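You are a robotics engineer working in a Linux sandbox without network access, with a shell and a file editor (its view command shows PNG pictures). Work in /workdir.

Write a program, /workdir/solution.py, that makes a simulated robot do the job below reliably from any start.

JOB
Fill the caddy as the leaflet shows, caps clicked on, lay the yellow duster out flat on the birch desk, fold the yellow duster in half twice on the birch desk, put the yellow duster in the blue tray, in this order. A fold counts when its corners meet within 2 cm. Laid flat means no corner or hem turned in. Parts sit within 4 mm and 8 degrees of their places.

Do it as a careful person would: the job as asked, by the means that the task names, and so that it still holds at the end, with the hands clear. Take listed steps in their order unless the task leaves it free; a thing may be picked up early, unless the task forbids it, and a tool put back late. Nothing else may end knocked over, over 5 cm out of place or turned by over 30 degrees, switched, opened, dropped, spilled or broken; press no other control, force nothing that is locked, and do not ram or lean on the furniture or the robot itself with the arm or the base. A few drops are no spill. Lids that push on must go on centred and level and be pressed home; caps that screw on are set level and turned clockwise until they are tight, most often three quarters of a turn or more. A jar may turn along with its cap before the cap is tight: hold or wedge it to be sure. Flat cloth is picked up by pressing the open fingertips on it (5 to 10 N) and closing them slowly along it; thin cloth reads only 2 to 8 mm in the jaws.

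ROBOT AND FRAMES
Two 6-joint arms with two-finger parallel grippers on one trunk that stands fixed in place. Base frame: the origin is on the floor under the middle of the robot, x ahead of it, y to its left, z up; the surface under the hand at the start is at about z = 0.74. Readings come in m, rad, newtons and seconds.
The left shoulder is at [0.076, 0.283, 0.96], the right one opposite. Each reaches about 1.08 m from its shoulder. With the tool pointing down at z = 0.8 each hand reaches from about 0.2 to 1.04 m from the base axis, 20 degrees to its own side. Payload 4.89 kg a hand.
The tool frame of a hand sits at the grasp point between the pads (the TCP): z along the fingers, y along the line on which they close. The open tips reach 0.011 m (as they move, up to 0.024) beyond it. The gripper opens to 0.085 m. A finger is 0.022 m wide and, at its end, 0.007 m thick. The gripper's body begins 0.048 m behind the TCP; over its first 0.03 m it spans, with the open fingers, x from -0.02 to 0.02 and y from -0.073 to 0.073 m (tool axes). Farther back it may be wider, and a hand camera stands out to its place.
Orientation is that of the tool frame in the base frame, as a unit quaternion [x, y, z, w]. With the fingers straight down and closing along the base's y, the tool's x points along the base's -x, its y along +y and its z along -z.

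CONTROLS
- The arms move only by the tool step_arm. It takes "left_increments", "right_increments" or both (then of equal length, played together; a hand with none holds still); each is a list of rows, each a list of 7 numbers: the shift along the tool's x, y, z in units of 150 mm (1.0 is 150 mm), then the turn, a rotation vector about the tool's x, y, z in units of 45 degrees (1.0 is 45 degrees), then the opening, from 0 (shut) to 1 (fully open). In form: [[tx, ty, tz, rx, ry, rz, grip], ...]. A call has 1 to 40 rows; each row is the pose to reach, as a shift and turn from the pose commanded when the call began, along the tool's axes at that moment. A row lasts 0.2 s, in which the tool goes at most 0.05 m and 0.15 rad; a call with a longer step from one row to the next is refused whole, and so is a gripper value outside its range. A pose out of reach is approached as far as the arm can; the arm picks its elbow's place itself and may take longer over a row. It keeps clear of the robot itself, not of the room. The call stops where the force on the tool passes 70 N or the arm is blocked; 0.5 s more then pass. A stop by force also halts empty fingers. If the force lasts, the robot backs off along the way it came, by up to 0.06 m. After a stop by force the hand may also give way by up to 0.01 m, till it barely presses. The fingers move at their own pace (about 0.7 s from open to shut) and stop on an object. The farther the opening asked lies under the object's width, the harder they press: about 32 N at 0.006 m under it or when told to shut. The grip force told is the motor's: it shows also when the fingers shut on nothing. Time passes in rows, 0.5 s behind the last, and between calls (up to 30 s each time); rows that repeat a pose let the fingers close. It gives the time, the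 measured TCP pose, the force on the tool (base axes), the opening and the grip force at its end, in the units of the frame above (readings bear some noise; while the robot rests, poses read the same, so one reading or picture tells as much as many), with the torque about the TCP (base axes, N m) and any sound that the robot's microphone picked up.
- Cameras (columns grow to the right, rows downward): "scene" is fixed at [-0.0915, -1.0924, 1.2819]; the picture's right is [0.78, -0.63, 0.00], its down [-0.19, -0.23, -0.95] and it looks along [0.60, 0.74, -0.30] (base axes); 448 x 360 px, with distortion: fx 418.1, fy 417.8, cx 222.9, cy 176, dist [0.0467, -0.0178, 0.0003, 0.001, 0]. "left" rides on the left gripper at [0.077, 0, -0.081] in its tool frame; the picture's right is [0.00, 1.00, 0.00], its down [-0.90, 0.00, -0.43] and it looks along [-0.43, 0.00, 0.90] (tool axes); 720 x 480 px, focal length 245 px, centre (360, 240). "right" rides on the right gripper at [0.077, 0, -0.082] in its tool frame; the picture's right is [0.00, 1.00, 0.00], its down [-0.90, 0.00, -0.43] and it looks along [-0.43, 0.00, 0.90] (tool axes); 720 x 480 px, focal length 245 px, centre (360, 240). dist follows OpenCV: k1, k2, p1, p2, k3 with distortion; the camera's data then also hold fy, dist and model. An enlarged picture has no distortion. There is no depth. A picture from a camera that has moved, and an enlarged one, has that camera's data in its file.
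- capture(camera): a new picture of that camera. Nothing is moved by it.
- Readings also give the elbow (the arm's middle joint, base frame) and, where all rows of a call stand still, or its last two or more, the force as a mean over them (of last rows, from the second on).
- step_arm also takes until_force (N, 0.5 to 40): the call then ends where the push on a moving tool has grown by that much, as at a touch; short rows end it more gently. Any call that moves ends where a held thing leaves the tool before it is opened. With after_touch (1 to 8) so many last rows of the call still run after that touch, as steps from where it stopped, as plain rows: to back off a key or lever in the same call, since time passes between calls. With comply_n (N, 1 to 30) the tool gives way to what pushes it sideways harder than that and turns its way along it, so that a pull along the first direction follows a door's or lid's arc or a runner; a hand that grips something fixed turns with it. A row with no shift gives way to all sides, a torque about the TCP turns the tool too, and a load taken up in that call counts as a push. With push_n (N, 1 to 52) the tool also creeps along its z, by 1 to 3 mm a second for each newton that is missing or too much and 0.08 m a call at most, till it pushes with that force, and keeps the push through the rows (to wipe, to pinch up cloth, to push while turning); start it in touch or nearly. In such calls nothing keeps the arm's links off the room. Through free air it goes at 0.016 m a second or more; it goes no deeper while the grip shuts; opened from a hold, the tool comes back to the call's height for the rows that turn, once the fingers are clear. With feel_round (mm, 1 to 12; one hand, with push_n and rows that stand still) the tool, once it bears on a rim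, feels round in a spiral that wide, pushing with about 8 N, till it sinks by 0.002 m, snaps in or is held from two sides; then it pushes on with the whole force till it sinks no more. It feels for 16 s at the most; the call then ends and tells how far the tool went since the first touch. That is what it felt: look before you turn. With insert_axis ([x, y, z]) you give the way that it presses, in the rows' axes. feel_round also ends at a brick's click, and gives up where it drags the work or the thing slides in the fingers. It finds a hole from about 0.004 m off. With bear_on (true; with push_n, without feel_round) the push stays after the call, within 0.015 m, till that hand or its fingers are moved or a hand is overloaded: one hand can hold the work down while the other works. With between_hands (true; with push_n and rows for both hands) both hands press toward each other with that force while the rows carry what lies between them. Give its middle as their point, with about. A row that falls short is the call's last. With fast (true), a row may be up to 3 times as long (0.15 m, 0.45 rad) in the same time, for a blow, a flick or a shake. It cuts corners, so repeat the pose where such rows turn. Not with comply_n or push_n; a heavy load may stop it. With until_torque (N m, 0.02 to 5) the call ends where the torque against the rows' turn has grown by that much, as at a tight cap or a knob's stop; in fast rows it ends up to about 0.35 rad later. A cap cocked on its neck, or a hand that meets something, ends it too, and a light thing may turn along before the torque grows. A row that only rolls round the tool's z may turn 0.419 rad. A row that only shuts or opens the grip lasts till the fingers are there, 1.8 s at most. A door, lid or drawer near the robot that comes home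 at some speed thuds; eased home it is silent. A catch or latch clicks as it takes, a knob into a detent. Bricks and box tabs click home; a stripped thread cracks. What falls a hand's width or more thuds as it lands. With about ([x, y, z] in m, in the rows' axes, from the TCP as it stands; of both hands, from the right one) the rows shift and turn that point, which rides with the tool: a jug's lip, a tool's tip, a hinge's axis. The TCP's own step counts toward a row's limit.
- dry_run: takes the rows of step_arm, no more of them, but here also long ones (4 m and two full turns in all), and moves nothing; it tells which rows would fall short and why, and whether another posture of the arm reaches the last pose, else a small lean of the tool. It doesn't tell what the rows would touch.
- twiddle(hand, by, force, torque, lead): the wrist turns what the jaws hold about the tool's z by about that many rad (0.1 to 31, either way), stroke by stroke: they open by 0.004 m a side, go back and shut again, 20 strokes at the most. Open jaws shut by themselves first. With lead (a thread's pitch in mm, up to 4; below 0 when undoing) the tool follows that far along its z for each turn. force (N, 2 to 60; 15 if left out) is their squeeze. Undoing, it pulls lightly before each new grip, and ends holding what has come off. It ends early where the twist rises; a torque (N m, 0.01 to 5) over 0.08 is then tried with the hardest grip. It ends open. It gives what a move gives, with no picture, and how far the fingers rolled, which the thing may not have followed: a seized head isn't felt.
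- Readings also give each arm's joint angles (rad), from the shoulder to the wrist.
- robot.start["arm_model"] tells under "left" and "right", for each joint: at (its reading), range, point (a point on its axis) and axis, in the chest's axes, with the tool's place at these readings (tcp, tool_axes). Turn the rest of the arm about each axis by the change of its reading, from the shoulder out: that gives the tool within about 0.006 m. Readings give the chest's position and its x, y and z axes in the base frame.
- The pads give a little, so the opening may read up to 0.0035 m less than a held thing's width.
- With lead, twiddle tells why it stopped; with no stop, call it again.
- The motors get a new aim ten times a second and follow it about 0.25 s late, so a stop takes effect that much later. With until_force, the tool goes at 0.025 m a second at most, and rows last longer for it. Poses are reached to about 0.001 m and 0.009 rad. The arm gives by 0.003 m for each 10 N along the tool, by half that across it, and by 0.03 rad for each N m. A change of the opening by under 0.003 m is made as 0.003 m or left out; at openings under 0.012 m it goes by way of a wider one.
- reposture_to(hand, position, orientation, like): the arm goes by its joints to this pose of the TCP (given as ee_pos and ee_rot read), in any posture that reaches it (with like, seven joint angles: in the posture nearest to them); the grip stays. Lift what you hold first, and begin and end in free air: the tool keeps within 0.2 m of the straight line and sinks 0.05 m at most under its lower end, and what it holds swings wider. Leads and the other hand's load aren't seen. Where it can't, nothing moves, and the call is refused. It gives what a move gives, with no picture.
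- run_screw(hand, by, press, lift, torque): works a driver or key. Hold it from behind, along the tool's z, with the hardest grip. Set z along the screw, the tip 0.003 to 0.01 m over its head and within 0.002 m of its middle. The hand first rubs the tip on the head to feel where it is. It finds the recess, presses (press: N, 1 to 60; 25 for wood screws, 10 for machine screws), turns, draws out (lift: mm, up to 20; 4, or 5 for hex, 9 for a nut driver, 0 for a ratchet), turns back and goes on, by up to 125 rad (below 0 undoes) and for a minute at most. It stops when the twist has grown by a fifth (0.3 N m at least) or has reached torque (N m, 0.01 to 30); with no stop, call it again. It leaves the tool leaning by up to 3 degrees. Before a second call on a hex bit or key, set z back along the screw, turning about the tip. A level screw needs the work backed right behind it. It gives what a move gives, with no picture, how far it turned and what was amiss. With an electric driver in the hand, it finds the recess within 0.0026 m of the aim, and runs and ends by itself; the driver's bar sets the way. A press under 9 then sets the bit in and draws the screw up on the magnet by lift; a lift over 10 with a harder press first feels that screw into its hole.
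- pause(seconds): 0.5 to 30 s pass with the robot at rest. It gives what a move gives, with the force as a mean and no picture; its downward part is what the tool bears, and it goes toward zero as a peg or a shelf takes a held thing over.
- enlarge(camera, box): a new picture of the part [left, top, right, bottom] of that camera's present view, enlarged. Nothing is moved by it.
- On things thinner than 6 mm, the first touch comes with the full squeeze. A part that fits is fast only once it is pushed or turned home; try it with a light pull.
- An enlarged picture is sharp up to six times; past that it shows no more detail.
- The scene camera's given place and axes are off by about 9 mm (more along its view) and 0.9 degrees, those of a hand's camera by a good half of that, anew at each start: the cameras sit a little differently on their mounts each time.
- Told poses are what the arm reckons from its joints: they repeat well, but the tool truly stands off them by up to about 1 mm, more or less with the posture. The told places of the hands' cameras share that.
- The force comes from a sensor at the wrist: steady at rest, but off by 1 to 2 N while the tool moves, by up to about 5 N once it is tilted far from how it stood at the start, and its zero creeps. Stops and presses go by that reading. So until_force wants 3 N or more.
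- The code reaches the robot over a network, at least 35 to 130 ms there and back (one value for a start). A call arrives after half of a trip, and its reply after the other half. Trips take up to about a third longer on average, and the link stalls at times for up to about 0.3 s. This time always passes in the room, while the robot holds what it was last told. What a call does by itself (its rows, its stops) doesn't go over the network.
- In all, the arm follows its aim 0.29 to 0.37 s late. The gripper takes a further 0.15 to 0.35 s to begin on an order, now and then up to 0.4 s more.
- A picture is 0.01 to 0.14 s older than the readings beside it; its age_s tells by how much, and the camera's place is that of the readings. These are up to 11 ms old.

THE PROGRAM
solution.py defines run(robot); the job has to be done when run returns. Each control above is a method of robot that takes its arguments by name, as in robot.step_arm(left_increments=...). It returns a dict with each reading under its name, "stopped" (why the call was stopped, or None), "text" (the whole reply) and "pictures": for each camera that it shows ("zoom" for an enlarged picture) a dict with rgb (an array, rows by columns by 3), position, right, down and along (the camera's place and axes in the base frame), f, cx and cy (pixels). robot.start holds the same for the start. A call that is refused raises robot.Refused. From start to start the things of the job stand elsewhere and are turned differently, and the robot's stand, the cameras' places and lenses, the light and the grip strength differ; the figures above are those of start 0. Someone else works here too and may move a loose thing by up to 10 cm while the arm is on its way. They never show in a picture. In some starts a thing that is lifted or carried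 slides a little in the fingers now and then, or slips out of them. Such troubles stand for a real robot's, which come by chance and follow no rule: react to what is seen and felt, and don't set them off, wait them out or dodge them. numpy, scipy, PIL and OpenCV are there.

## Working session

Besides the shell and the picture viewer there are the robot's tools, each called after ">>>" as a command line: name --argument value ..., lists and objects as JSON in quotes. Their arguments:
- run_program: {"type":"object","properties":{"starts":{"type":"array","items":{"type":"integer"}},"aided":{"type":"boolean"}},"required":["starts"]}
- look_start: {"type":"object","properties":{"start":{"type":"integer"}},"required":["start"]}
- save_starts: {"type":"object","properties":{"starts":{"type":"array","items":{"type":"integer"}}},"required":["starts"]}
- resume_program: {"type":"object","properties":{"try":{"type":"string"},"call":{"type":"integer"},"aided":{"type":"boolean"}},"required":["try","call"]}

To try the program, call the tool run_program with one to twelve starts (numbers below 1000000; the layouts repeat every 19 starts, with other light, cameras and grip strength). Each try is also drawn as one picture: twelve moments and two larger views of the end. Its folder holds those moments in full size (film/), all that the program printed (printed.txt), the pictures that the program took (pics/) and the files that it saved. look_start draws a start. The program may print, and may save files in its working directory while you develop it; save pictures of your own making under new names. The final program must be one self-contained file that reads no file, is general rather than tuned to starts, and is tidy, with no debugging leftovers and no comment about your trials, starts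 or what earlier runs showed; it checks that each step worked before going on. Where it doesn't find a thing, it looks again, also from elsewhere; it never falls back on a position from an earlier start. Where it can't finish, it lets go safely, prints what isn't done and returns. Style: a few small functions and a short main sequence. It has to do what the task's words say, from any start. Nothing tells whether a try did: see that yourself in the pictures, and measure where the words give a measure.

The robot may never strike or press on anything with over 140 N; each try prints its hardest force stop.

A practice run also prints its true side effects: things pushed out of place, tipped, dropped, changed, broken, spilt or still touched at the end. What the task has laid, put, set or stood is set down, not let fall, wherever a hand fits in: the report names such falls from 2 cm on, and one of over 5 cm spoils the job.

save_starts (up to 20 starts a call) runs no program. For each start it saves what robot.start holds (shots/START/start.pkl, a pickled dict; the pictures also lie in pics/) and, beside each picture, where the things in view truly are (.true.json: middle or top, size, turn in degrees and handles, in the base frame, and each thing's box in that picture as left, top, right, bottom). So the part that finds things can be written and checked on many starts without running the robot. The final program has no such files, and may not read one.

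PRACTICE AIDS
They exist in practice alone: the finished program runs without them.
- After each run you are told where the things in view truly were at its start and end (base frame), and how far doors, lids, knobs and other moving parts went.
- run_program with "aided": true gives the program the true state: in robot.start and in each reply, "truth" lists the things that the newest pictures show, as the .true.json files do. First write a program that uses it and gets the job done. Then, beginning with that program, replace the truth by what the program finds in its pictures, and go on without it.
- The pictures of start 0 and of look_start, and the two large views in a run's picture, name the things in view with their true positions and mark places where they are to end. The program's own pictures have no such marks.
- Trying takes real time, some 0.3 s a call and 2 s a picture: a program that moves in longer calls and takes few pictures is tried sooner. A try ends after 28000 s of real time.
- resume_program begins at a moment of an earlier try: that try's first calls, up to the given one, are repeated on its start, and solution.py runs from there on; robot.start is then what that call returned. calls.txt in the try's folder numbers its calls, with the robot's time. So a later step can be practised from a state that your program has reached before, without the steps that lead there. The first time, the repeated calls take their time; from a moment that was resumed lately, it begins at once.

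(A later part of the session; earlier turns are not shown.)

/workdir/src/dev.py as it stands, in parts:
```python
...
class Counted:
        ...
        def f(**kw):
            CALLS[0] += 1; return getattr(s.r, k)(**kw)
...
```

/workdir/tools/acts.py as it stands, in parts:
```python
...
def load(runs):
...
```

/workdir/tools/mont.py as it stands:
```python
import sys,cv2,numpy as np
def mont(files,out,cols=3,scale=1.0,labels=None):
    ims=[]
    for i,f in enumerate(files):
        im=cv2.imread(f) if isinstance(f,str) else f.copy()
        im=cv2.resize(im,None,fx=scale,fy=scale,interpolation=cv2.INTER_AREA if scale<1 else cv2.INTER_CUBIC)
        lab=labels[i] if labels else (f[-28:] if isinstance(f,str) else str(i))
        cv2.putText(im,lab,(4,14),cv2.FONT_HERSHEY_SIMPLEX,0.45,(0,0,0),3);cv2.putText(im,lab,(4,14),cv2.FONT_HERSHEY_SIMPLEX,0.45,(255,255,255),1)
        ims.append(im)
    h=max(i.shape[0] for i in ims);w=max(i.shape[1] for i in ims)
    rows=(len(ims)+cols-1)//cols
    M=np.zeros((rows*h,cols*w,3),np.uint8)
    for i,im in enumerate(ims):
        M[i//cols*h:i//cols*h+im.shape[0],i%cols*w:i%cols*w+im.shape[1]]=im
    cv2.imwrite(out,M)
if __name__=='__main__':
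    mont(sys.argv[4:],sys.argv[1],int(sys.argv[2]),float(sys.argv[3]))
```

```bash
cd /workdir && for r in 020 032 036; do for d in runs/${r}_start*; do echo "== $d: $(grep -E '^(LOOK|  pair)' $d/log.txt | awk '/^LOOK/{gsub(/[(,]/,"",$7); printf "%s ", $7} /^  pair/{printf "[%s %s] ", $3, $2}' | cut -c1-330)"; done; done
```

```text
== runs/020_start1: 0.24 [trail 0] 0.24 [side 0.34] 0.29 [any 0.45] 0.31 [side 0.33] 0.26 [any 1.39] 0.33 [any 0.67] 0.75 [hem 3.96] 0.97 [hem 3.32] 0.98 0.5 
== runs/020_start10: 0.23 [trail 0] 0.38 [part 2.13] 0.44 [part 3.03] 0.49 [part 2.01] 0.86 [hem 3.5] 0.96 [part 3.07] 0.96 [hem 3.46] 0.96 [hem 2.47] 0.98 [hem 2.63] 0.93 [part 1.46] 0.87 [part 2.03] 0.97 [hem 3.9] 0.99 [hem 3.02] 0.98 [part 3.07] 0.95 [hem 3.11] 0.99 [any 1.15] 
== runs/020_start14: 0.24 [trail 0] 0.36 [side 0.33] 0.45 [part 2.92] 0.82 [part 3.1] 0.91 [hem 3.67] 0.99 0.51 0.25  
== runs/020_start15: 0.22 [trail 0] 0.31 [side 1.73] 0.33 [side 1.16] 0.29 [side 1.57] 0.51 [any 1.14] 0.78 [hem 4.29] 0.96 0.5 0.27 
== runs/020_start18: 0.21 [trail 0] 0.42 [any 1.01] 0.45 [side 1.17] 0.62 [part 3.09] 0.89 [hem 3.95] 0.98 [hem 4.11] 0.99 [hem 3.2] 0.98 0.51 
== runs/020_start2: 0.21 [trail 0] 0.35 [any 1.36] 0.72 [hem 3.56] 0.83 [part 2.95] 0.83 [hem 2.59] 0.81 [part 2.18] 0.82 [hem 2.49] 0.81 [part 2.84] 0.77 [part 2.19] 0.81 [hem 3.48] 0.83 [hem 2.91] 0.76 [any 1.32] 0.83 [hem 3.83] 0.99 0.5 0.27 
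== runs/020_start3: 0.22 [trail 0] 0.36 [any 1.36] 0.57 [part 2.62] 0.75 [hem 3.89] 0.97 0.5 0.26 
== runs/020_start4: 0.23 [trail 0] 0.26 [any 0.44] 0.4 [side 1.89] 0.4 [any 1.73] 0.41 [part 1.05] 0.46 [hem 0.96] 0.48 [hem 4.12] 0.92 [hem 3.81] 0.99 0.5 0.26 
== runs/020_start5: 0.25 [trail 0] 0.28 [side 0.39] 0.56 [part 0.58] 0.57 [part 3.07] 0.75 [part 2.24] 0.79 [part 2.32] 0.72 [part 2.66] 0.8 [hem 3.36] 0.97 [part 1.89] 0.95 [part 1.97] 0.97 [part 1.97] 0.97 [part 2.16] 0.97 [part 1.46] 0.98 [part 2.31] 0.95 [any 1.15] 0.97 [any 0.65] 
== runs/020_start6: 0.22 [trail 0] 0.42 [side 1.84] 0.55 [part 3.03] 0.86 [part 2.09] 0.9 [hem 3.65] 0.86 [part 1.96] 0.9 [hem 3.89] 1.0 0.51 0.26  
== runs/020_start7: 0.2 [trail 0] 0.39 [part 2.0] 0.62 [hem 3.88] 0.89 [part 3.07] 0.89 [hem 3.68] 0.92 [hem 3.9] 0.98 0.5 0.27 
== runs/020_start9: 0.21 [trail 0] 0.34 [side 1.13] 0.46 [hem 4.3] 0.99 0.5 0.27 
== runs/032_start0: 0.21 [trail 0] 0.34 [any 0.64] 0.6 [part 3.09] 0.97 0.49 0.49 0.49 0.25 0.25 0.26 
== runs/032_start1: 0.24 [trail 0] 0.29 [any 1.74] 0.41 [part 2.97] 0.79 [part 2.34] 0.89 [part 2.99] 0.96 [hem 4.15] 0.97 [hem 3.04] 0.97 [hem 2.93] 0.99 [hem 2.27] 0.8 [hem 3.23] 0.78 [part 1.46] 0.75 [part 1.89] 0.82 [part 1.96] 0.86 [trail 0] 0.36 [any 1.12] 0.39 [side 0.91] 0.77 [part 1.55] 0.8 [part 2.84] 0.95 0.5 0.49 0.5 0.26 0.26 0.25 
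== runs/032_start10: 0.23 [trail 0] 0.48 [side 1.65] 0.46 [part 2.19] 0.48 [side 1.87] 0.48 [trail 0] 0.35 [any 0.96] 0.51 [part 1.69] 0.68 [part 1.01] 0.78 [part 1.41] 0.82 [any 1.09] 0.28 [trail 0] 0.22 [any 0.94] 0.61 [part 2.27] 0.98 [hem 3.2] 0.98 [hem 3.34] 0.98 [hem 2.64] 0.82 [hem 2.95] 0.84 [part 3.1] 0.96 0.49 0.49 0.49 0.25 0.25 0.25 
== runs/032_start11: 0.21 [trail 0] 0.33 [side 0.65] 0.4 [any 1.36] 0.44 [any 1.21] 0.31 [side 1.16] 0.24 [trail 0] 0.28 [trail 0] 0.45 [trail 0] 0.38 [trail 0] 0.28 [side 0.99] 0.33 [trail 0] 0.33 [trail 0] 0.35 [trail 0] 0.23 [trail 0] 0.22 [trail 0] 0.44 [trail 0] 0.38 [trail 0] 0.28 [trail 0] 0.46 [trail 0] 0.38 [trail 0] 0.36 [trail 0] 0.36 [tr
== runs/032_start2: 0.21 [trail 0] 0.33 [any 1.36] 0.35 [side 1.65] 0.33 [part 2.98] 0.28 [trail 0] 0.32 [part 2.11] 0.52 [hem 2.94] 0.52 [hem 2.04] 0.52 [part 1.79] 0.43 [trail 0] 0.43 [any 0.37] 0.68 [part 1.8] 0.91 [hem 3.26] 0.89 [part 3.09] 0.95 [hem 1.77] 0.74 [hem 3.03] 0.91 [hem 3.75] 0.95 0.5 0.49 0.49 0.48 0.26 0.26 0.25 
== runs/032_start3: 0.22 [trail 0] 0.49 [hem 2.36] 0.96 [hem 4.03] 1.0 0.5 0.5 0.5 0.26 0.26 0.26 
== runs/032_start4: 0.23 [trail 0] 0.23 [any 0.35] 0.34 [any 1.73] 0.73 [hem 4.02] 0.99 0.47 0.47 0.47 0.25 0.24 0.24 0.24 [trail 0] 0.46 [side 1.61] 0.41 [side 1.75] 0.49 [any 1.56] 0.42 [trail 0] 0.41 [part 2.14] 0.41 [any 1.38] 0.42 [any 1.15] 0.7 [hem 3.64] 0.97 [part 2.31] 0.96 [hem 1.41] 0.98 0.5 0.49 0.49 0.26 0.25 0.25 
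== runs/032_start5: 
== runs/032_start6: 0.22 [trail 0] 0.4 [side 1.81] 0.37 [any 1.55] 0.51 [part 3.02] 0.75 [part 2.26] 0.84 [hem 3.59] 0.98 [hem 4.23] 0.99 0.51 0.51 0.49 0.49 [trail 0] 0.41 [part 2.4] 0.38 [part 2.99] 0.32 [trail 0] 0.33 [side 1.17] 0.49 [part 1.9] 0.89 [hem 3.81] 0.95 [hem 3.86] 0.98 0.46 0.46 0.46 0.23 0.24 0.24 
== runs/032_start7: 0.2 [trail 0] 0.34 [side 1.74] 0.49 [part 2.23] 0.48 [part 2.81] 0.82 [hem 2.95] 0.78 [hem 3.95] 1.0 0.48 0.48 0.47 0.25 0.25 0.25 
== runs/032_start8: 0.27 [trail 0] 0.6 [part 2.95] 0.77 [hem 3.81] 0.99 0.5 0.5 0.49 0.26 0.26 0.25 
== runs/032_start9: 0.21 [trail 0] 0.32 [side 1.65] 0.43 [hem 2.77] 0.92 [part 3.04] 0.97 [hem 3.68] 0.98 [hem 1.8] 0.81 [hem 2.47] 0.97 [hem 3.7] 0.98 0.52 0.51 0.51 0.27 0.27 0.26 
== runs/036_start10: 0.23 [trail 0] 0.43 [any 0.37] 0.55 [trail 0] 0.32 [part 2.01] 0.42 [side 0.62] 0.57 [trail 0] 0.38 [any 1.0] 0.71 [hem 4.0] 0.96 [hem 3.28] 0.98 [hem 2.71] 0.98 [part 3.15] 0.95 [hem 3.37] 0.96 [hem 2.6] 0.94 [part 2.56] 0.95 [hem 3.59] 0.96 [trail 0] 0.38 [side 1.73] 0.47 [any 1.71] 0.73 [hem 1.95] 0.72 [part 2.07] 0.66 [part 
== runs/036_start11: 0.21 [trail 0] 0.32 [side 0.81] 0.39 [any 1.48] 0.27 [any 0.59] 0.66 [part 2.25] 0.83 [part 3.02] 0.94 [hem 4.27] 0.97 0.97 0.96 0.96 [trail 0] 0.38 [part 2.03] 0.34 [side 1.75] 0.3 [any 1.21] 0.73 [hem 2.77] 0.95 [part 3.04] 0.97 [part 2.33] 0.96 [trail 0] 0.41 [any 0.88] 0.44 [trail 0] 0.3 [trail 0] 0.28 [trail 0] 0.29 [side 1
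== runs/036_start12: 0.21 [trail 0] 0.21 [trail 0] 0.26 [any 0.51] 0.31 [any 0.7] 0.32 [side 0.37] 0.35 [any 0.49] 0.7 [part 2.65] 0.96 [hem 2.6] 0.95 [hem 3.6] 0.97 [hem 4.16] 0.99 0.99 0.93 0.93 [trail 0] 0.41 [any 0.84] 0.92 [hem 2.04] 0.89 [part 2.95] 0.79 [any 1.23] 0.45 [any 0.85] 0.78 [any 0.89] 0.84 [trail 0] 0.39 [side 0.97] 0.44 [part 2.37
== runs/036_start13: 0.28 [trail 0] 0.29 [any 1.44] 0.52 [part 3.09] 0.66 [part 3.0] 0.65 [part 2.13] 0.59 [any 1.75] 0.46 [trail 0] 0.25 [side 0.31] 0.73 [hem 3.78] 0.35 [any 0.43] 0.34 [side 0.33] 0.44 [any 1.12] 0.3 [any 0.34] 0.51 [any 1.62] 0.78 [hem 3.59] 0.94 [hem 3.47] 0.92 [hem 4.01] 0.95 [part 2.29] 0.96 [hem 3.32] 0.96 [hem 2.75] 0.97 [he
== runs/036_start14: 0.24 [trail 0] 0.23 [any 0.92] 0.44 [part 2.67] 0.61 [part 1.52] 0.58 [any 1.44] 0.92 [hem 3.91] 0.95 [hem 4.08] 0.99 0.99 0.96 0.5 0.49 0.5 0.48 0.48 [trail 0] 0.2 [any 0.44] 0.35 [any 1.74] 0.66 [part 3.05] 0.81 [part 2.53] 0.78 [part 2.63] 0.78 [hem 2.57] 0.95 [hem 3.82] 0.96 [part 2.77] 0.94 [hem 3.68] 0.96 [hem 3.7] 0.96 [h
== runs/036_start15: 0.22 [trail 0] 0.23 [any 0.55] 0.33 [any 0.69] 0.37 [any 0.32] 0.37 [side 0.52] 0.33 [any 0.37] 0.26 [trail 0] 0.2 [trail 0] 0.16 [trail 0] 0.39 [any 0.91] 0.4 [any 1.65] 0.74 [hem 3.11] 0.93 [part 1.08] 0.9 [side 0.79] 0.82 [part 1.66] 0.8 [part 1.49] 0.89 [hem 2.47] 0.86 [hem 3.2] 0.97 0.97 0.94 0.94 [trail 0] 0.41 [part 1.33]
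== runs/036_start16: 
== runs/036_start17: 0.24 [trail 0] 0.23 [trail 0] 0.26 [any 1.33] 0.38 [part 3.11] 0.87 [hem 2.5] 0.88 [hem 3.35] 0.86 [part 2.64] 0.93 [hem 4.09] 0.94 [hem 2.59] 0.94 [hem 3.09] 0.96 [part 2.89] 0.95 [trail 0] 0.28 [any 0.87] 0.45 [side 0.36] 0.61 [part 2.94] 0.62 [part 2.87] 0.66 [side 1.45] 0.34 [trail 0] 0.3 [any 0.94] 0.49 [part 1.52] 0.91 [pa
== runs/036_start18: 
== runs/036_start7: 0.2 [trail 0] 0.22 [trail 0] 0.29 [trail 0] 0.37 [any 0.75] 0.55 [hem 4.26] 0.94 [part 3.09] 0.91 [hem 3.34] 0.97 [hem 4.04] 0.98 0.98 0.96 0.5 0.5 0.5 0.49 0.26 0.26 0.25 
== runs/036_start8: 0.27 [trail 0] 0.38 [side 1.44] 0.68 [part 3.06] 0.96 [hem 4.21] 0.98 0.98 0.94 0.94 [trail 0] 0.46 [hem 2.52] 0.5 [any 1.7] 0.36 [side 0.93] 0.31 [any 0.6] 0.71 [part 2.86] 0.91 [part 3.15] 0.94 [trail 0] 0.4 [side 1.23] 0.52 [part 2.0] 0.83 [part 2.63] 0.8 [part 2.88] 0.78 [hem 2.01] 0.96 [part 2.3] 0.98 [part 2.09] 0.96 [hem 
== runs/036_start9: 0.21 [trail 0] 0.23 [part 2.73] 0.41 [part 1.55] 0.82 [part 3.01] 0.63 [part 2.59] 0.96 [part 3.07] 0.79 [part 2.35] 0.79 [part 2.16] 0.86 [hem 3.68] 0.97 0.97 0.94 0.94 [trail 0] 0.38 [any 1.48] 0.58 [hem 3.39] 0.94 [hem 2.13] 0.59 [any 0.94] 0.76 [part 2.04] 0.94 [part 3.14] 0.91 [trail 0] 0.33 [any 1.08] 0.29 [side 1.85] 0.83
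```

```bash
cd /workdir && diff old/src_036/g_cloth.py src/g_cloth.py | grep -E '^<' | cut -c3-200; cat tools/nearflat.py; a=$(grep -n "^PINCH" runs/020_start1/solution.py | head -1 | cut -d: -f1); sed -n "${a},+3p" runs/020_start1/solution.py; grep -n -E "work_fingers|INSET|0\.028" runs/020_start1/solution.py | cut -c1-200
```

```text
PINCH = 0.04
        return 0.038 if self.corner > 0.5 else 0.05
        self.middle = np.array([self.edge + 0.205, ys[best], DESK])
    """The x at which the picture turns most sharply from the floor to the lighter desk."""
    points = np.stack(np.meshgrid(xs, y + np.linspace(-0.25, 0.25, 60), [DESK], indexing="ij"), -1).reshape(-1, 3)
    light = view.colours_at(points)[:, 0].reshape(len(xs), -1)
    return xs[ndimage.gaussian_filter1d(light, 3, axis=0, order=1).mean(1).argmax()]
                second = Grip(edge[-1] - (0.025 + turned_in) * along + 0.036 * across, across)
    work_fingers(arms, {hand: 0.012 * drawn - 0.023 * towards(heading(grip.inward) - slant) for hand, grip in grips.items()}, 0.046, 5)
def open_out(arms, lane, outline, drawn, stale):
    tips = tips_of(outline)
    if drawn is not None and tips:
        min(tips, key=lambda tip: tip.place @ drawn).corner += 0.4 * norm(drawn)
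        for worth, kind, first, second in sorted(pairs_of(tips), key=lambda pair: (0.3 + 0.4 * stale) * RANDOM.random() - pair[0]):
            if worth > 0.3 and (drawn := spread(arms, lane, first, second, kind in ("side", "any"))) is not None:
                log('  pair', round(worth, 2), kind, r3(first.place[:2]), r3(second.place[:2]))  # dev
                return drawn
    return trail_out(arms, lane, outline)
    drawn, widest, stale = None, 0.0, 0
    for attempt in range(45):
        if is_sheet(outline, SIDE, SIDE, np.interp(attempt, (14, 26), (0.008, 0.018))):
            corners, drawn = corners_of(outline), np.zeros(3)
            if norm(corners.mean(0) - lane.middle) < 0.08 and abs(heading(axis_of(corners))) < 0.2:
                return corners
        widest, stale = (area(outline), 0) if area(outline) > 1.1 * widest else (widest, stale + 1)
        if stale > (2 if widest < 0.75 * SIDE ** 2 else 6):
        drawn = open_out(arms, lane, outline, drawn, stale)
    raise Trouble("the duster couldn't be laid flat")
import sys,re,ast,numpy as np
run=sys.argv[1]
for s in sys.argv[2:]:
    L=open(f'/workdir/runs/{run}_start{s}/log.txt').read().split('\n'); n=0; cur=None
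    for l in L:
        if l.startswith('LOOK'):
            m=re.search(r't \S+ (\(.*\))',l); cur=(l.split()[1],ast.literal_eval(m[1])) if m else None; sh=None; pin=[]; hang=''
        if l.startswith('sheet') and cur: sh=[np.array(ast.literal_eval(x))*1e3 for x in re.findall(r'\[[^\[\]]*\]',l)[:2]]; ar=l.split('] ')[2].split()[0]
        if l.startswith('PINCH'): pin.append(''.join(f"{h}{float(o)*1e4:.0f}" for h,o in re.findall(r"'(\w)', ([0-9.]+)",l)))
        if l.startswith('HANG'): hang=l.split()[1][0]+l.split()[3]+' '+'/'.join(f'{float(o)*1e4:.0f}' for o in re.findall(r'\(([0-9.]+),',l))
        if (l.startswith('  pair') or l.startswith('GAPS')) and cur:
            k,(op,top,C)=cur; C=np.array(C)*1e3
            if op>0.9 and n<7 and sh:
                n+=1; print(s,k,op,'true',np.linalg.norm(C-np.roll(C,1,0),axis=1).round().astype(int),'z',(C[:,2]-740).round().astype(int),'| seen',sh[0].round().astype(int),sh[1].round().astype(int),ar,'|',l.split()[2][:4] if 'pair' in l else 'OK',*pin,hang)
            cur=None
            if l.startswith('GAPS'): break
PINCH = 0.04
INSET = 0.033
TOUCH = DESK + 0.026
SLOWLY = 0, 0, *np.linspace(0, 1, 9), 1
950:INSET = 0.033
1044:        first = Grip(tip.place + INSET * tip.inward, tip.inward)
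1057:                yield 2 * tip.corner + end.corner + 0.5, "hem", first, Grip(edge[-1] + INSET * inward, inward)
1064:                yield 1.5 * tip.corner - 0.35 - 0.5 * diagonal, "any", first, Grip(other.place + INSET * other.inward, other.inward)
1158:    grips = [Grip(tip.place + 0.028 * tip.inward, tip.inward) for tip in RANDOM.permutation(tips_of(outline))]
```

```bash
cd /workdir && for r in 032 036 037 038; do echo "#### $r"; python3 tools/nearflat.py $r $(ls -d runs/${r}_start* | sed 's/.*start//') 2>&1 | cut -c1-170; done
```

```text
#### 032
0 23 0.97 true [351 342 327 347] z [2 1 6 1] | seen [350 352 349 345] [9 5 7 5] 0.992 | OK 
1 23 0.96 true [301 335 354 321] z [1 4 7 1] | seen [354 342 344 357] [ 6 24  9  5] 0.987 | hem l23r23 T0.274 23/23
1 24 0.97 true [316 344 355 330] z [1 3 1 1] | seen [354 348 352 357] [ 1 23  8  4] 1.009 | hem l23r7 r20 T0.271 23/20
1 25 0.97 true [317 344 352 321] z [1 2 1 1] | seen [351 347 352 354] [ 6 22  9  4] 1.0 | hem l23r13 r23 T0.264 23/23
1 26 0.99 true [325 347 346 321] z [1 2 1 1] | seen [349 353 355 351] [ 6 20  9  5] 1.006 | hem l23r7 r79 F0.26 23/79
1 36 0.95 true [324 333 350 338] z [ 3 15  5 21] | seen [347 356 342 339] [10  4  3  5] 0.973 | OK 
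10 31 0.98 true [317 354 346 341] z [1 1 7 1] | seen [351 344 351 356] [ 7 17  2  5] 0.999 | hem l25r0 r20 T0.265 25/20
10 32 0.98 true [282 323 350 345] z [1 1 7 1] | seen [342 350 355 355] [30 15  2  4] 0.994 | hem l17r20 F0.261 17/20
10 33 0.98 true [319 347 349 332] z [1 1 4 1] | seen [349 353 350 354] [10 19  1  4] 1.002 | hem l25r20 F0.267 25/20
10 36 0.96 true [325 347 326 325] z [ 5 13  6 20] | seen [342 356 349 348] [11  2 10 11] 0.987 | OK 
2 31 0.91 true [339 276 336 348] z [1 1 3 1] | seen [354 357 346 307] [ 1 16  2  8] 0.941 | hem l0r27 l80 F0.255 80/27
2 33 0.95 true [341 292 347 348] z [1 1 1 2] | seen [352 361 350 323] [ 3 15  6  5] 0.973 | hem l24r27 F0.242 24/27
2 35 0.91 true [297 345 344 331] z [11  3  1  1] | seen [315 349 331 355] [1 3 4 4] 0.93 | hem l20r20 F0.273 20/20
2 36 0.95 true [351 338 344 346] z [3 3 5 1] | seen [346 341 345 357] [10  1  6  4] 0.982 | OK 
3 21 0.96 true [347 289 355 352] z [1 2 1 2] | seen [351 361 356 326] [10 12  2  2] 0.982 | hem l19r24 F0.273 19/24
3 22 1.0 true [354 353 356 350] z [1 3 4 1] | seen [353 354 353 355] [4 3 3 3] 1.021 | OK 
4 22 0.99 true [326 346 348 341] z [ 1  7  4 17] | seen [354 354 351 349] [ 4  4  9 11] 1.008 | OK 
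6 27 0.98 true [298 325 352 346] z [4 2 9 6] | seen [338 353 359 350] [22  3  4  8] 0.993 | hem l0r23 l29 F0.265 29/23
6 28 0.99 true [347 349 350 353] z [2 3 3 3] | seen [354 352 354 351] [5 7 1 5] 1.013 | OK 
7 24 1.0 true [346 341 356 353] z [3 1 2 1] | seen [351 351 358 354] [4 9 6 3] 1.016 | OK 
8 22 0.99 true [352 351 354 347] z [1 1 6 1] | seen [352 353 351 353] [3 1 5 6] 1.011 | OK 
9 22 0.92 true [264 244 309 339] z [1 1 8 2] | seen [360 349 325 331] [18  3 31 36] 0.929 | part l23r0 r23 F0.238 23/23
9 23 0.97 true [349 314 302 343] z [1 1 1 3] | seen [351 344 353 355] [ 6 11 26  5] 0.995 | hem l0r23 l23 T0.266 23/23
9 24 0.98 true [337 307 313 342] z [1 2 1 3] | seen [353 356 352 346] [ 8 10 29  9] 0.997 | hem l21r27 F0.257 21/27
9 26 0.97 true [344 344 325 308] z [1 7 1 9] | seen [347 353 356 351] [27  5  8  8] 1.001 | hem l21r27 F0.266 17/27
9 27 0.98 true [349 344 347 345] z [1 6 1 1] | seen [353 351 350 354] [9 6 8 5] 1.006 | OK 
#### 036
10 26 0.96 true [338 338 342 327] z [13  1  1  1] | seen [350 353 347 349] [ 8  4 13 12] 0.993 | hem l20r11 r20 F0.244 20/20
10 27 0.98 true [341 343 344 336] z [8 1 1 1] | seen [353 351 349 352] [ 7  4 12  7] 1.003 | hem l0r25 l20 T0.253 20/25
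10 28 0.98 true [341 342 343 334] z [10  4  4  1] | seen [352 354 346 353] [ 6  4 12  6] 1.003 | part l25r0 r25 F0.265 25/25
10 29 0.95 true [320 338 349 342] z [ 5  4 10  1] | seen [341 343 344 359] [8 7 5 6] 0.976 | hem l0r28 l25 T0.257 25/28
10 30 0.96 true [334 342 342 337] z [7 5 2 1] | seen [354 352 342 353] [6 9 9 9] 0.997 | hem l20r25 T0.253 17/25
10 31 0.94 true [337 340 323 305] z [7 4 1 1] | seen [356 357 327 345] [10  9 11 22] 0.967 | part l20r17 F0.275 20/17
10 32 0.95 true [328 349 344 334] z [ 9  5 14  1] | seen [351 355 329 353] [5 1 9 7] 0.979 | hem l0r25 l25 T0.257 25/25
11 24 0.94 true [313 341 352 351] z [ 4  1  3 10] | seen [344 362 336 335] [7 6 7 6] 0.963 | hem l25r0 r25 F0.259 25/25
12 25 0.96 true [351 353 344 331] z [4 1 9 1] | seen [351 331 348 357] [ 2  3  2 10] 0.98 | hem l20r24 F0.249 20/24
12 26 0.95 true [354 350 341 334] z [2 1 5 2] | seen [351 335 348 355] [5 1 4 7] 0.983 | hem l28r0 r16 r96 T0.251 28/92
12 27 0.97 true [337 347 343 343] z [1 1 8 2] | seen [349 345 353 350] [13  1  2 10] 0.99 | hem l20r28 F0.26 20/28
13 33 0.94 true [330 348 342 341] z [1 1 5 1] | seen [335 352 351 346] [ 8 10  6  5] 0.971 | hem l12r19 l24 F0.242 24/19
13 34 0.92 true [292 350 338 276] z [2 1 6 1] | seen [335 339 352 357] [ 8 47 14  4] 0.954 | hem l24r0 r36 T0.259 24/36
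13 35 0.95 true [302 342 341 303] z [ 1  1 11  3] | seen [344 355 354 344] [ 8 32  5  8] 0.984 | part l19r72 F0.235 19/24
13 36 0.96 true [349 350 351 319] z [4 1 7 2] | seen [336 343 358 356] [ 5 16  3  8] 0.984 | hem l29r0 r24 T0.256 24/24
13 37 0.96 true [344 338 343 337] z [1 1 6 2] | seen [339 352 354 348] [11 13  4  8] 0.984 | hem l19r19 F0.25 17/19
13 38 0.97 true [318 345 352 322] z [1 1 6 1] | seen [342 354 355 353] [ 8 20  1  6] 1.001 | hem l24r0 r24 T0.255 24/24
13 39 0.96 true [328 333 345 320] z [2 1 7 1] | seen [342 356 351 348] [10 22  2  6] 0.99 | part l24r12 r17 T0.267 24/17
14 23 0.92 true [354 345 333 326] z [1 6 2 5] | seen [340 325 338 357] [6 8 6 6] 0.942 | hem l25r0 r25 T0.257 25/25
14 24 0.95 true [342 331 350 346] z [1 8 2 6] | seen [332 349 351 350] [11  1  2  5] 0.973 | hem l20r25 F0.266 20/25
15 32 0.93 true [308 284 335 334] z [ 1 21  1 25] | seen [349 354 341 331] [10  4 11 20] 0.957 | part l19r19 T0.224 19/19
17 27 0.93 true [331 274 345 335] z [ 2  3 13  1] | seen [348 323 355 351] [ 5  3 24  8] 0.957 | hem l27r16 r20 T0.25 27/20
17 28 0.94 true [355 337 316 349] z [1 4 4 1] | seen [330 349 356 343] [ 8  2 11  6] 0.964 | hem l20r24 F0.258 16/27
17 29 0.94 true [356 330 322 346] z [1 1 6 1] | seen [340 342 348 356] [10 21  1  4] 0.971 | hem l27r0 r32 T0.255 27/32
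17 30 0.96 true [355 343 339 332] z [1 1 3 1] | seen [342 354 354 337] [ 8 12  2  4] 0.977 | part l20r24 F0.27 20/24
17 31 0.95 true [345 346 342 344] z [1 3 5 1] | seen [344 350 345 348] [7 5 6 3] 0.978 | trai 
17 40 0.91 true [272 305 329 323] z [ 1  1  1 29] | seen [356 348 337 330] [16  4 28 28] 0.942 | part l20r0 r32 F0.226 20/32
17 41 0.91 true [316 341 297 288] z [13  1  1 31] | seen [331 344 345 342] [10 20 12  6] 0.939 | hem l20r24 T0.251 20/24
7 23 0.94 true [283 342 335 305] z [1 1 1 1] | seen [353 340 346 347] [13  4 37 12] 0.964 | part l20r0 r32 F0.212 20/32
7 24 0.91 true [290 349 320 302] z [1 1 1 1] | seen [336 328 345 356] [ 8  8 41  6] 0.936 | hem l0r23 l23 T0.255 23/23
7 25 0.97 true [334 344 343 347] z [ 1  2  1 14] | seen [349 350 350 351] [ 7  4  5 14] 0.997 | hem l23r20 F0.263 23/20
8 22 0.96 true [350 354 340 327] z [ 1  3 20  1] | seen [353 340 347 351] [4 4 2 6] 0.985 | hem l19r24 F0.252 19/24
9 24 0.96 true [294 350 346 337] z [1 4 1 1] | seen [344 348 359 350] [30  7  6  8] 0.989 | part l0r21 l23 T0.202 23/21
#### 037
0 7 0.91 true [319 353 351 324] z [1 6 1 1] | seen [353 345 293 358] [7 9 1 5] 0.925 | hem l29r19 T0.247 29/19
11 6 0.96 true [358 336 348 348] z [1 1 1 2] | seen [352 345 339 352] [4 7 1 3] 0.982 | hem l25r19 F0.247 25/19
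7 9 0.97 true [345 350 349 347] z [1 1 1 4] | seen [356 348 344 353] [ 2 11  2  5] 0.999 | hem l20r23 F0.248 20/23
#### 038
0 8 0.91 true [341 348 341 337] z [ 1 19  1  3] | seen [354 332 343 322] [3 8 6 2] 0.934 | hem l29r24 T0.24 29/24
0 9 0.96 true [306 295 342 353] z [ 1 19  1  3] | seen [346 350 355 350] [39  8  1  5] 0.99 | hem l19r24 F0.252 19/24
1 10 0.98 true [342 327 341 336] z [ 5  1  1 14] | seen [351 348 354 356] [ 2 16  4 12] 1.008 | hem l23r26 F0.225 23/26
1 11 0.96 true [339 322 339 323] z [ 6  1  1 14] | seen [350 347 339 353] [ 4 15  1 12] 0.98 | hem l17r23 F0.228 17/23
12 8 0.96 true [351 329 351 351] z [4 1 1 1] | seen [343 354 356 340] [8 6 8 4] 0.986 | hem l20r28 F0.245 20/28
18 4 0.94 true [349 351 325 355] z [4 4 1 4] | seen [352 335 336 353] [3 5 3 3] 0.967 | hem l27r19 T0.254 27/19
18 5 0.98 true [352 342 349 356] z [1 5 1 6] | seen [342 349 354 355] [5 4 1 1] 1.0 | hem l23r23 F0.253 23/23
4 7 0.97 true [344 330 324 348] z [10  1  1  8] | seen [347 346 355 351] [ 4 20  9  4] 0.992 | hem l24r20 T0.25 24/20
4 8 0.96 true [323 334 339 349] z [1 1 1 4] | seen [340 351 348 350] [10 13  7  6] 0.981 | rot 
7 9 0.97 true [349 301 303 348] z [1 1 7 1] | seen [345 350 357 353] [ 2 36  5  7] 0.994 | hem l35r12 r29 T0.244 35/29
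7 10 0.95 true [350 298 260 319] z [1 1 1 1] | seen [343 352 354 341] [25 40  4  4] 0.97 | rot 
7 12 0.98 true [353 301 297 347] z [1 1 1 1] | seen [349 356 354 350] [38  3  4 12] 1.0 | hem l35r20 F0.254 35/20
```

```bash
cd /workdir && grep -n -A16 "^def shove" old/src_036/h_fold.py; grep -n -A8 "^def turn_right" old/src_036/h_fold.py; for s in 14 12 18; do echo == $s; awk '/^GAPS 0.175 0.35/{f=1} f{print} /^GAPS 0.35 0.175/{if(f)exit}' runs/038_start$s/log.txt | cut -c1-220; done; python3 - <<'E'
import sys; sys.path.insert(0,'tools')
from mont import mont
import cv2
fs=['runs/038_start14/look10.jpg','runs/038_start14/look11.jpg','runs/038_start12/look16.jpg','runs/038_start12/look17.jpg','runs/038_start12/look19.jpg','runs/038_start12/look22.jpg']
mont([cv2.imread(f) for f in fs],'view/m.png',3,0.75,[f[5:] for f in fs])
E
```

```text
27:def shove(arms, start, start_yaw, end, end_yaw, aside=0.0):
28-    """Press open fingertips on the cloth, the left hand's or with `aside` both hands', and shove and turn it over the desk."""
29-    def hands_at(place, yaw, heights):
30-        return {hand: pose(np.r_[place[:2], z] + SIDES[hand] * aside * towards(yaw + np.pi / 2), yaw) for hand, z in heights.items()}
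31-
32-    above = hands_at(start, start_yaw, dict.fromkeys(SIDES if aside else ["left"], 0.89))
33-    if not together(arms, [above]) or not touch_down(arms, above):
34-        raise Rumpled
35-    here = {hand: arms.aim[hand] for hand in above}
36-    there = hands_at(end, end_yaw, {hand: p[Z] for hand, p in here.items()})
37-    together(arms, [here, here, there, there], step=0.015, push_n=8)
38-
39-
40-def turn_right(arms, corners, end):
41-    shove(arms, corners.mean(0), heading(axis_of(corners)), end, -np.pi / 2)
42-
43-
40:def turn_right(arms, corners, end):
41-    shove(arms, corners.mean(0), heading(axis_of(corners)), end, -np.pi / 2)
42-
43-
44-def tips_at(place, yaw, gap, lean, finger=0.0):
45-    """The pose at which the fingertips' middle is at the place, or with `finger` the tip of the lower finger."""
46-    hand_pose = backed(pose(place, yaw, gap, lean), fingertip(gap))
47-    across = attitude(hand_pose).apply([0, 1, 0])
48-    return but(hand_pose, finger * np.sign(across[Z]) * across * gap / 2)
== 14
GAPS 0.175 0.35 [348, 5, 350, 14, 352, 346] 0.52 0.755 [[0.738, 0.257, 0.741], [0.729, -0.091, 0.741], [0.725, -0.095, 0.741], [0.724, 0.255, 0.743]]
sheet [0.1729, 0.3506, 0.1765, 0.3615] [0.002, 0.006, 0.002, 0.001] 1.015 [[0.558, -0.099], [0.731, -0.094], [0.738, 0.256], [0.561, 0.262]]
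  #89 t=206.5 re=1168 l n=6 aim=[0.647, 0.081, 0.89, 0.0, 0.0, -0.001, 0.085] d=[-1.0, 0.4, -0.2] F=[0.3, -0.2, 1.0] op=0.0851 gf=0.0  
  #90 t=208.0 re=1171 l n=4 aim=[0.647, 0.081, 0.795, 0.0, 0.0, -0.001, 0.085] d=[-0.9, 0.6, 0.3] F=[0.3, -0.3, 0.6] op=0.0851 gf=0.2  
  #91 t=210.7 re=1179 l n=9 aim=[0.647, 0.081, 0.751, 0.0, 0.0, -0.001, 0.085] d=[-0.3, 0.2, 2.1] F=[0.6, -0.3, 1.3] op=0.0851 gf=0.5  STOP stopped in row 9 (left hand): the force on the tool changed by as much
  #92 t=214.4 re=1205 l n=15 aim=[0.62, 0.085, 0.753, 0.0, 0.0, -1.631, 0.085] d=[1.0, -0.9, -0.7] F=[0.4, 0.1, 8.8] op=0.086 gf=1.1  
  #93 t=216.0 re=1213 l n=5 aim=[0.621, 0.084, 0.89, -0.006, -0.006, -1.619, 0.085] d=[-0.1, 0.8, -3.4] F=[0.5, -0.1, 0.0] op=0.0851 gf=0.0  
  #94 t=219.2 re=1218 l n=12 aim=[0.6, 0.085, 1.14, 0.0, 0.0, 0.0, 0.085] d=[0.1, -0.4, 0.0] F=[0.2, -0.1, -0.1] op=0.0851 gf=0.0  
  #94 t=219.2 re=1218 r n=12 aim=[0.5, -0.315, 1.0, 0.0, 0.0, 0.0, 0.05] d=[-0.2, 0.1, 0.3] F=[-0.1, 0.5, 0.5] op=0.0496 gf=0.1  
lane [0.62, 0.085, 0.74] 0.225 0.3995
LOOK 11 call 95 t 219.2 (0.45, 0.78, [[0.805, 0.014, 0.741], [0.531, -0.046, 0.741], [0.526, -0.044, 0.741], [0.8, 0.027, 0.743]])
GAPS 0.35 0.175 [280, 5, 283, 14, 284, 278] 0.45 0.78 [[0.805, 0.014, 0.741], [0.531, -0.046, 0.741], [0.526, -0.044, 0.741], [0.8, 0.027, 0.743]]
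== 12
GAPS 0.175 0.35 [351, 8, 347, 2, 348, 350] 0.5 0.753 [[0.729, -0.1, 0.743], [0.733, 0.251, 0.746], [0.739, 0.248, 0.741], [0.728, -0.099, 0.741]]
sheet [0.1763, 0.3541, 0.1727, 0.3586] [0.004, 0.002, 0.003, 0.003] 1.015 [[0.551, -0.098], [0.728, -0.102], [0.739, 0.252], [0.566, 0.26]]
  #147 t=345.0 re=1851 l n=6 aim=[0.646, 0.078, 0.89, 0.0, 0.0, -0.034, 0.085] d=[-1.0, -0.1, 0.0] F=[0.1, 0.3, -0.6] op=0.0852 gf=0.1  
  #148 t=346.6 re=1853 l n=4 aim=[0.646, 0.078, 0.795, 0.0, 0.0, -0.034, 0.085] d=[-0.3, -0.4, 0.1] F=[0.0, 0.0, -0.3] op=0.0852 gf=0.0  
  #149 t=349.1 re=1859 l n=9 aim=[0.646, 0.078, 0.751, 0.0, 0.0, -0.034, 0.085] d=[-0.3, -0.1, 1.9] F=[-0.8, 0.1, 4.2] op=0.0852 gf=0.1  
  #150 t=352.8 re=1881 l n=15 aim=[0.62, 0.085, 0.753, 0.0, 0.0, -1.631, 0.085] d=[1.4, 0.6, -0.5] F=[1.6, 0.4, 8.4] op=0.086 gf=0.7  
  #151 t=354.5 re=1890 l n=5 aim=[0.621, 0.086, 0.89, -0.001, 0.001, -1.623, 0.085] d=[-0.8, -0.2, -3.6] F=[0.4, -0.1, -0.1] op=0.0852 gf=0.1  
  #152 t=357.6 re=1893 l n=12 aim=[0.6, 0.085, 1.14, 0.0, 0.0, 0.0, 0.085] d=[-0.2, -0.1, 0.1] F=[0.2, 0.2, -0.9] op=0.0852 gf=0.1  
  #152 t=357.6 re=1893 r n=12 aim=[0.5, -0.315, 1.0, 0.0, 0.0, 0.0, 0.05] d=[0.1, 0.2, -0.4] F=[-0.1, 0.0, 0.1] op=0.05 gf=0.1  
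lane [0.62, 0.08, 0.74] 0.22 0.402
LOOK 17 call 153 t 357.6 (0.48, 0.765, [[0.477, -0.032, 0.743], [0.8, 0.014, 0.746], [0.799, 0.008, 0.741], [0.477, -0.032, 0.741]])
GAPS 0.35 0.175 [326, 7, 324, 2, 324, 326] 0.48 0.765 [[0.477, -0.032, 0.743], [0.8, 0.014, 0.746], [0.799, 0.008, 0.741], [0.477, -0.032, 0.741]]
== 18
GAPS 0.175 0.35 [2, 354, 2, 353, 355, 352] 0.51 0.754 [[0.73, -0.189, 0.744], [0.728, -0.188, 0.743], [0.736, 0.166, 0.741], [0.736, 0.164, 0.743]]
sheet [0.1754, 0.3558, 0.1753, 0.3575] [0.004, 0.002, 0.001, 0.003] 1.021 [[0.554, -0.188], [0.73, -0.192], [0.737, 0.164], [0.562, 0.169]]
  #113 t=266.3 re=1330 l n=6 aim=[0.646, -0.012, 0.89, 0.0, 0.0, -0.024, 0.085] d=[-0.8, 0.1, 0.2] F=[-0.1, 0.4, -0.3] op=0.0851 gf=0.1  
  #114 t=267.8 re=1332 l n=4 aim=[0.646, -0.012, 0.795, 0.0, 0.0, -0.024, 0.085] d=[-0.2, -0.0, 0.6] F=[-0.5, 0.5, 0.3] op=0.0851 gf=0.2  
  #115 t=270.4 re=1340 l n=9 aim=[0.646, -0.012, 0.751, 0.0, 0.0, -0.024, 0.085] d=[-0.3, 0.1, 1.9] F=[-0.9, 1.0, 4.1] op=0.0851 gf=0.2  
  #116 t=274.1 re=1367 l n=15 aim=[0.62, 0.0, 0.753, 0.0, 0.0, -1.631, 0.085] d=[1.5, -0.2, -0.7] F=[0.5, 1.1, 8.2] op=0.0859 gf=2.4  
  #117 t=275.8 re=1374 l n=5 aim=[0.622, -0.0, 0.89, -0.0, -0.006, -1.629, 0.085] d=[-0.6, -0.2, -4.0] F=[-0.7, 0.4, -1.7] op=0.0851 gf=0.2  
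  #118 t=279.0 re=1379 l n=12 aim=[0.6, 0.0, 1.14, 0.0, 0.0, 0.0, 0.085] d=[-0.2, -0.1, 0.4] F=[-0.7, 0.6, -1.1] op=0.0851 gf=0.1  
  #118 t=279.0 re=1379 r n=12 aim=[0.5, -0.4, 1.0, 0.0, 0.0, 0.0, 0.05] d=[0.4, 0.2, -0.1] F=[-0.2, -0.1, -0.3] op=0.0498 gf=0.2  
lane [0.62, 0.005, 0.74] 0.245 0.4015
LOOK 14 call 119 t 279.0 (0.5, 0.752, [[0.457, -0.099, 0.745], [0.457, -0.097, 0.744], [0.805, -0.076, 0.741], [0.803, -0.076, 0.743]])
GAPS 0.35 0.175 [2, 348, 2, 346, 348, 346] 0.5 0.752 [[0.457, -0.099, 0.745], [0.457, -0.097, 0.744], [0.805, -0.076, 0.741], [0.803, -0.076, 0.743]]
```

View /workdir/view/m.png

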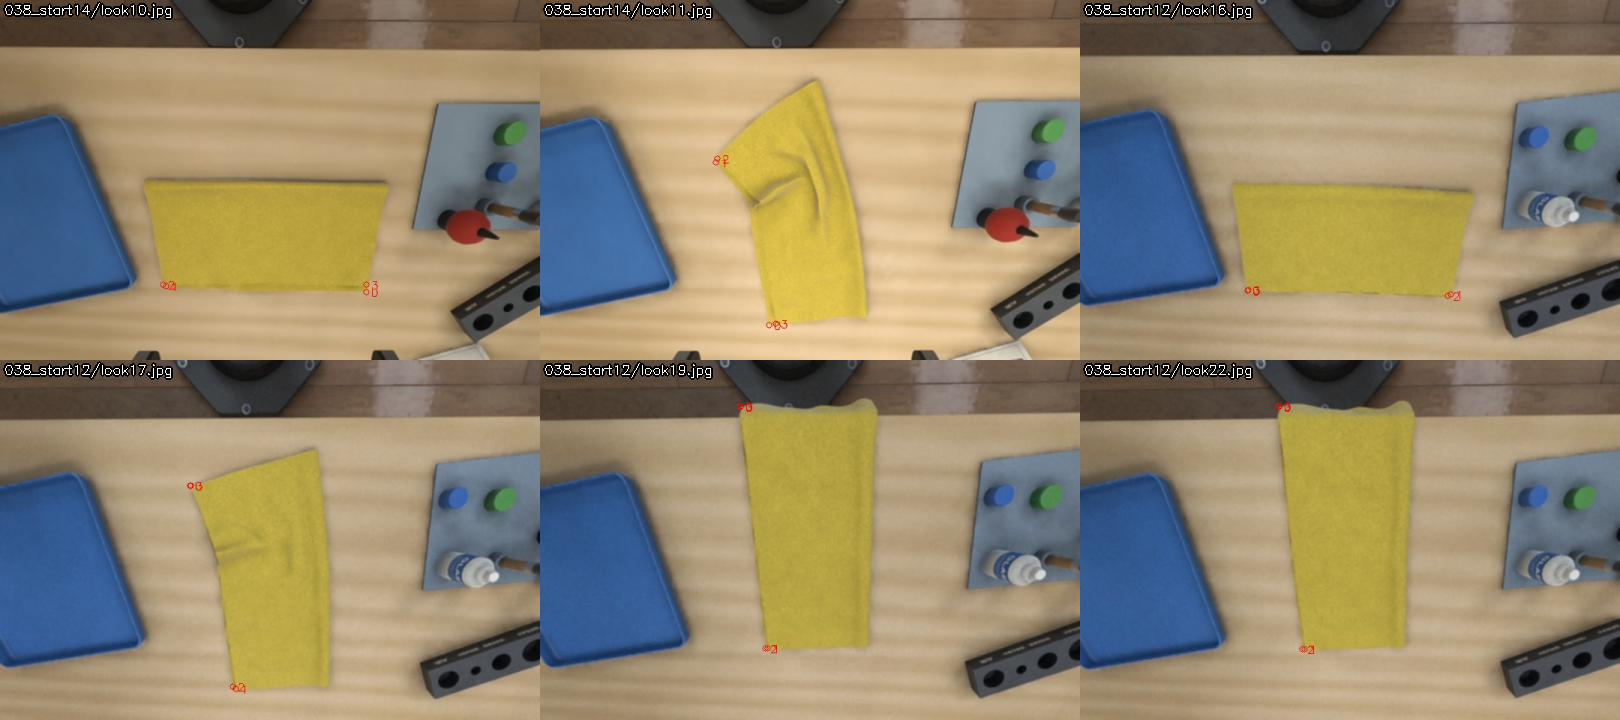

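```bash
cd /workdir && cat > tools/ears.py <<'E'
import sys,numpy as np,pickle,re
sys.path.insert(0,'/workdir/tools')
from acts import load
import cv2
def norm(v): return np.linalg.norm(v,axis=-1)
def ears(c):
    C=c['C']; s=np.clip(0.351-norm(C-np.roll(C,-1,0)),0,None)
    return np.minimum(s,np.roll(s,1))*1e3
def face(C):
    return np.sign(cv2.contourArea(C[:,:2].astype(np.float32),True))
for runs in (['032'],['036'],['037','038']):
    A=[c for c in load(runs) if c['open']>0.88 and c['kind'] in('hem','part') and c['after'] and c['after']['open']>0.8 and c['C'] is not None]
    rows={}
    for c in A:
        e0,e1=ears(c),ears(c['after']); held=[min(norm(c['C'][i,:2]-g) for g in c['grips'])<0.065 for i in range(4)]
        flip=face(c['C'])!=face(c['after']['C'])
        for i in range(4): rows.setdefault((e0[i]>12,held[i],flip),[]).append((e0[i],e1[i]))
    print(runs,len(A))
    for k in sorted(rows):
        v=np.array(rows[k]); print('  ear' if k[0] else '  ok ','held ' if k[1] else 'trail','flip' if k[2] else 'same',len(v),'mean %.0f -> %.0f'%tuple(v.mean(0)),'bad after %.2f'%np.mean(v[:,1]>12))
E
python3 tools/ears.py
```

```text
['032'] 20
  ok  trail same 21 mean 7 -> 3 bad after 0.00
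  ok  trail flip 2 mean 6 -> 13 bad after 0.50
  ok  held  same 32 mean 3 -> 7 bad after 0.22
  ok  held  flip 3 mean 5 -> 13 bad after 0.67
  ear trail same 16 mean 27 -> 12 bad after 0.31
  ear trail flip 2 mean 29 -> 13 bad after 0.50
  ear held  same 3 mean 28 -> 26 bad after 0.67
  ear held  flip 1 mean 14 -> 10 bad after 0.00
['036'] 196
  ok  trail same 154 mean 6 -> 7 bad after 0.11
  ok  held  same 230 mean 6 -> 12 bad after 0.40
  ear trail same 242 mean 26 -> 17 bad after 0.63
  ear held  same 158 mean 23 -> 24 bad after 0.80
['037', '038'] 16
  ok  trail same 24 mean 4 -> 4 bad after 0.08
  ok  held  same 30 mean 4 -> 5 bad after 0.20
  ear trail same 8 mean 40 -> 21 bad after 0.62
  ear held  same 2 mean 37 -> 25 bad after 1.00
```

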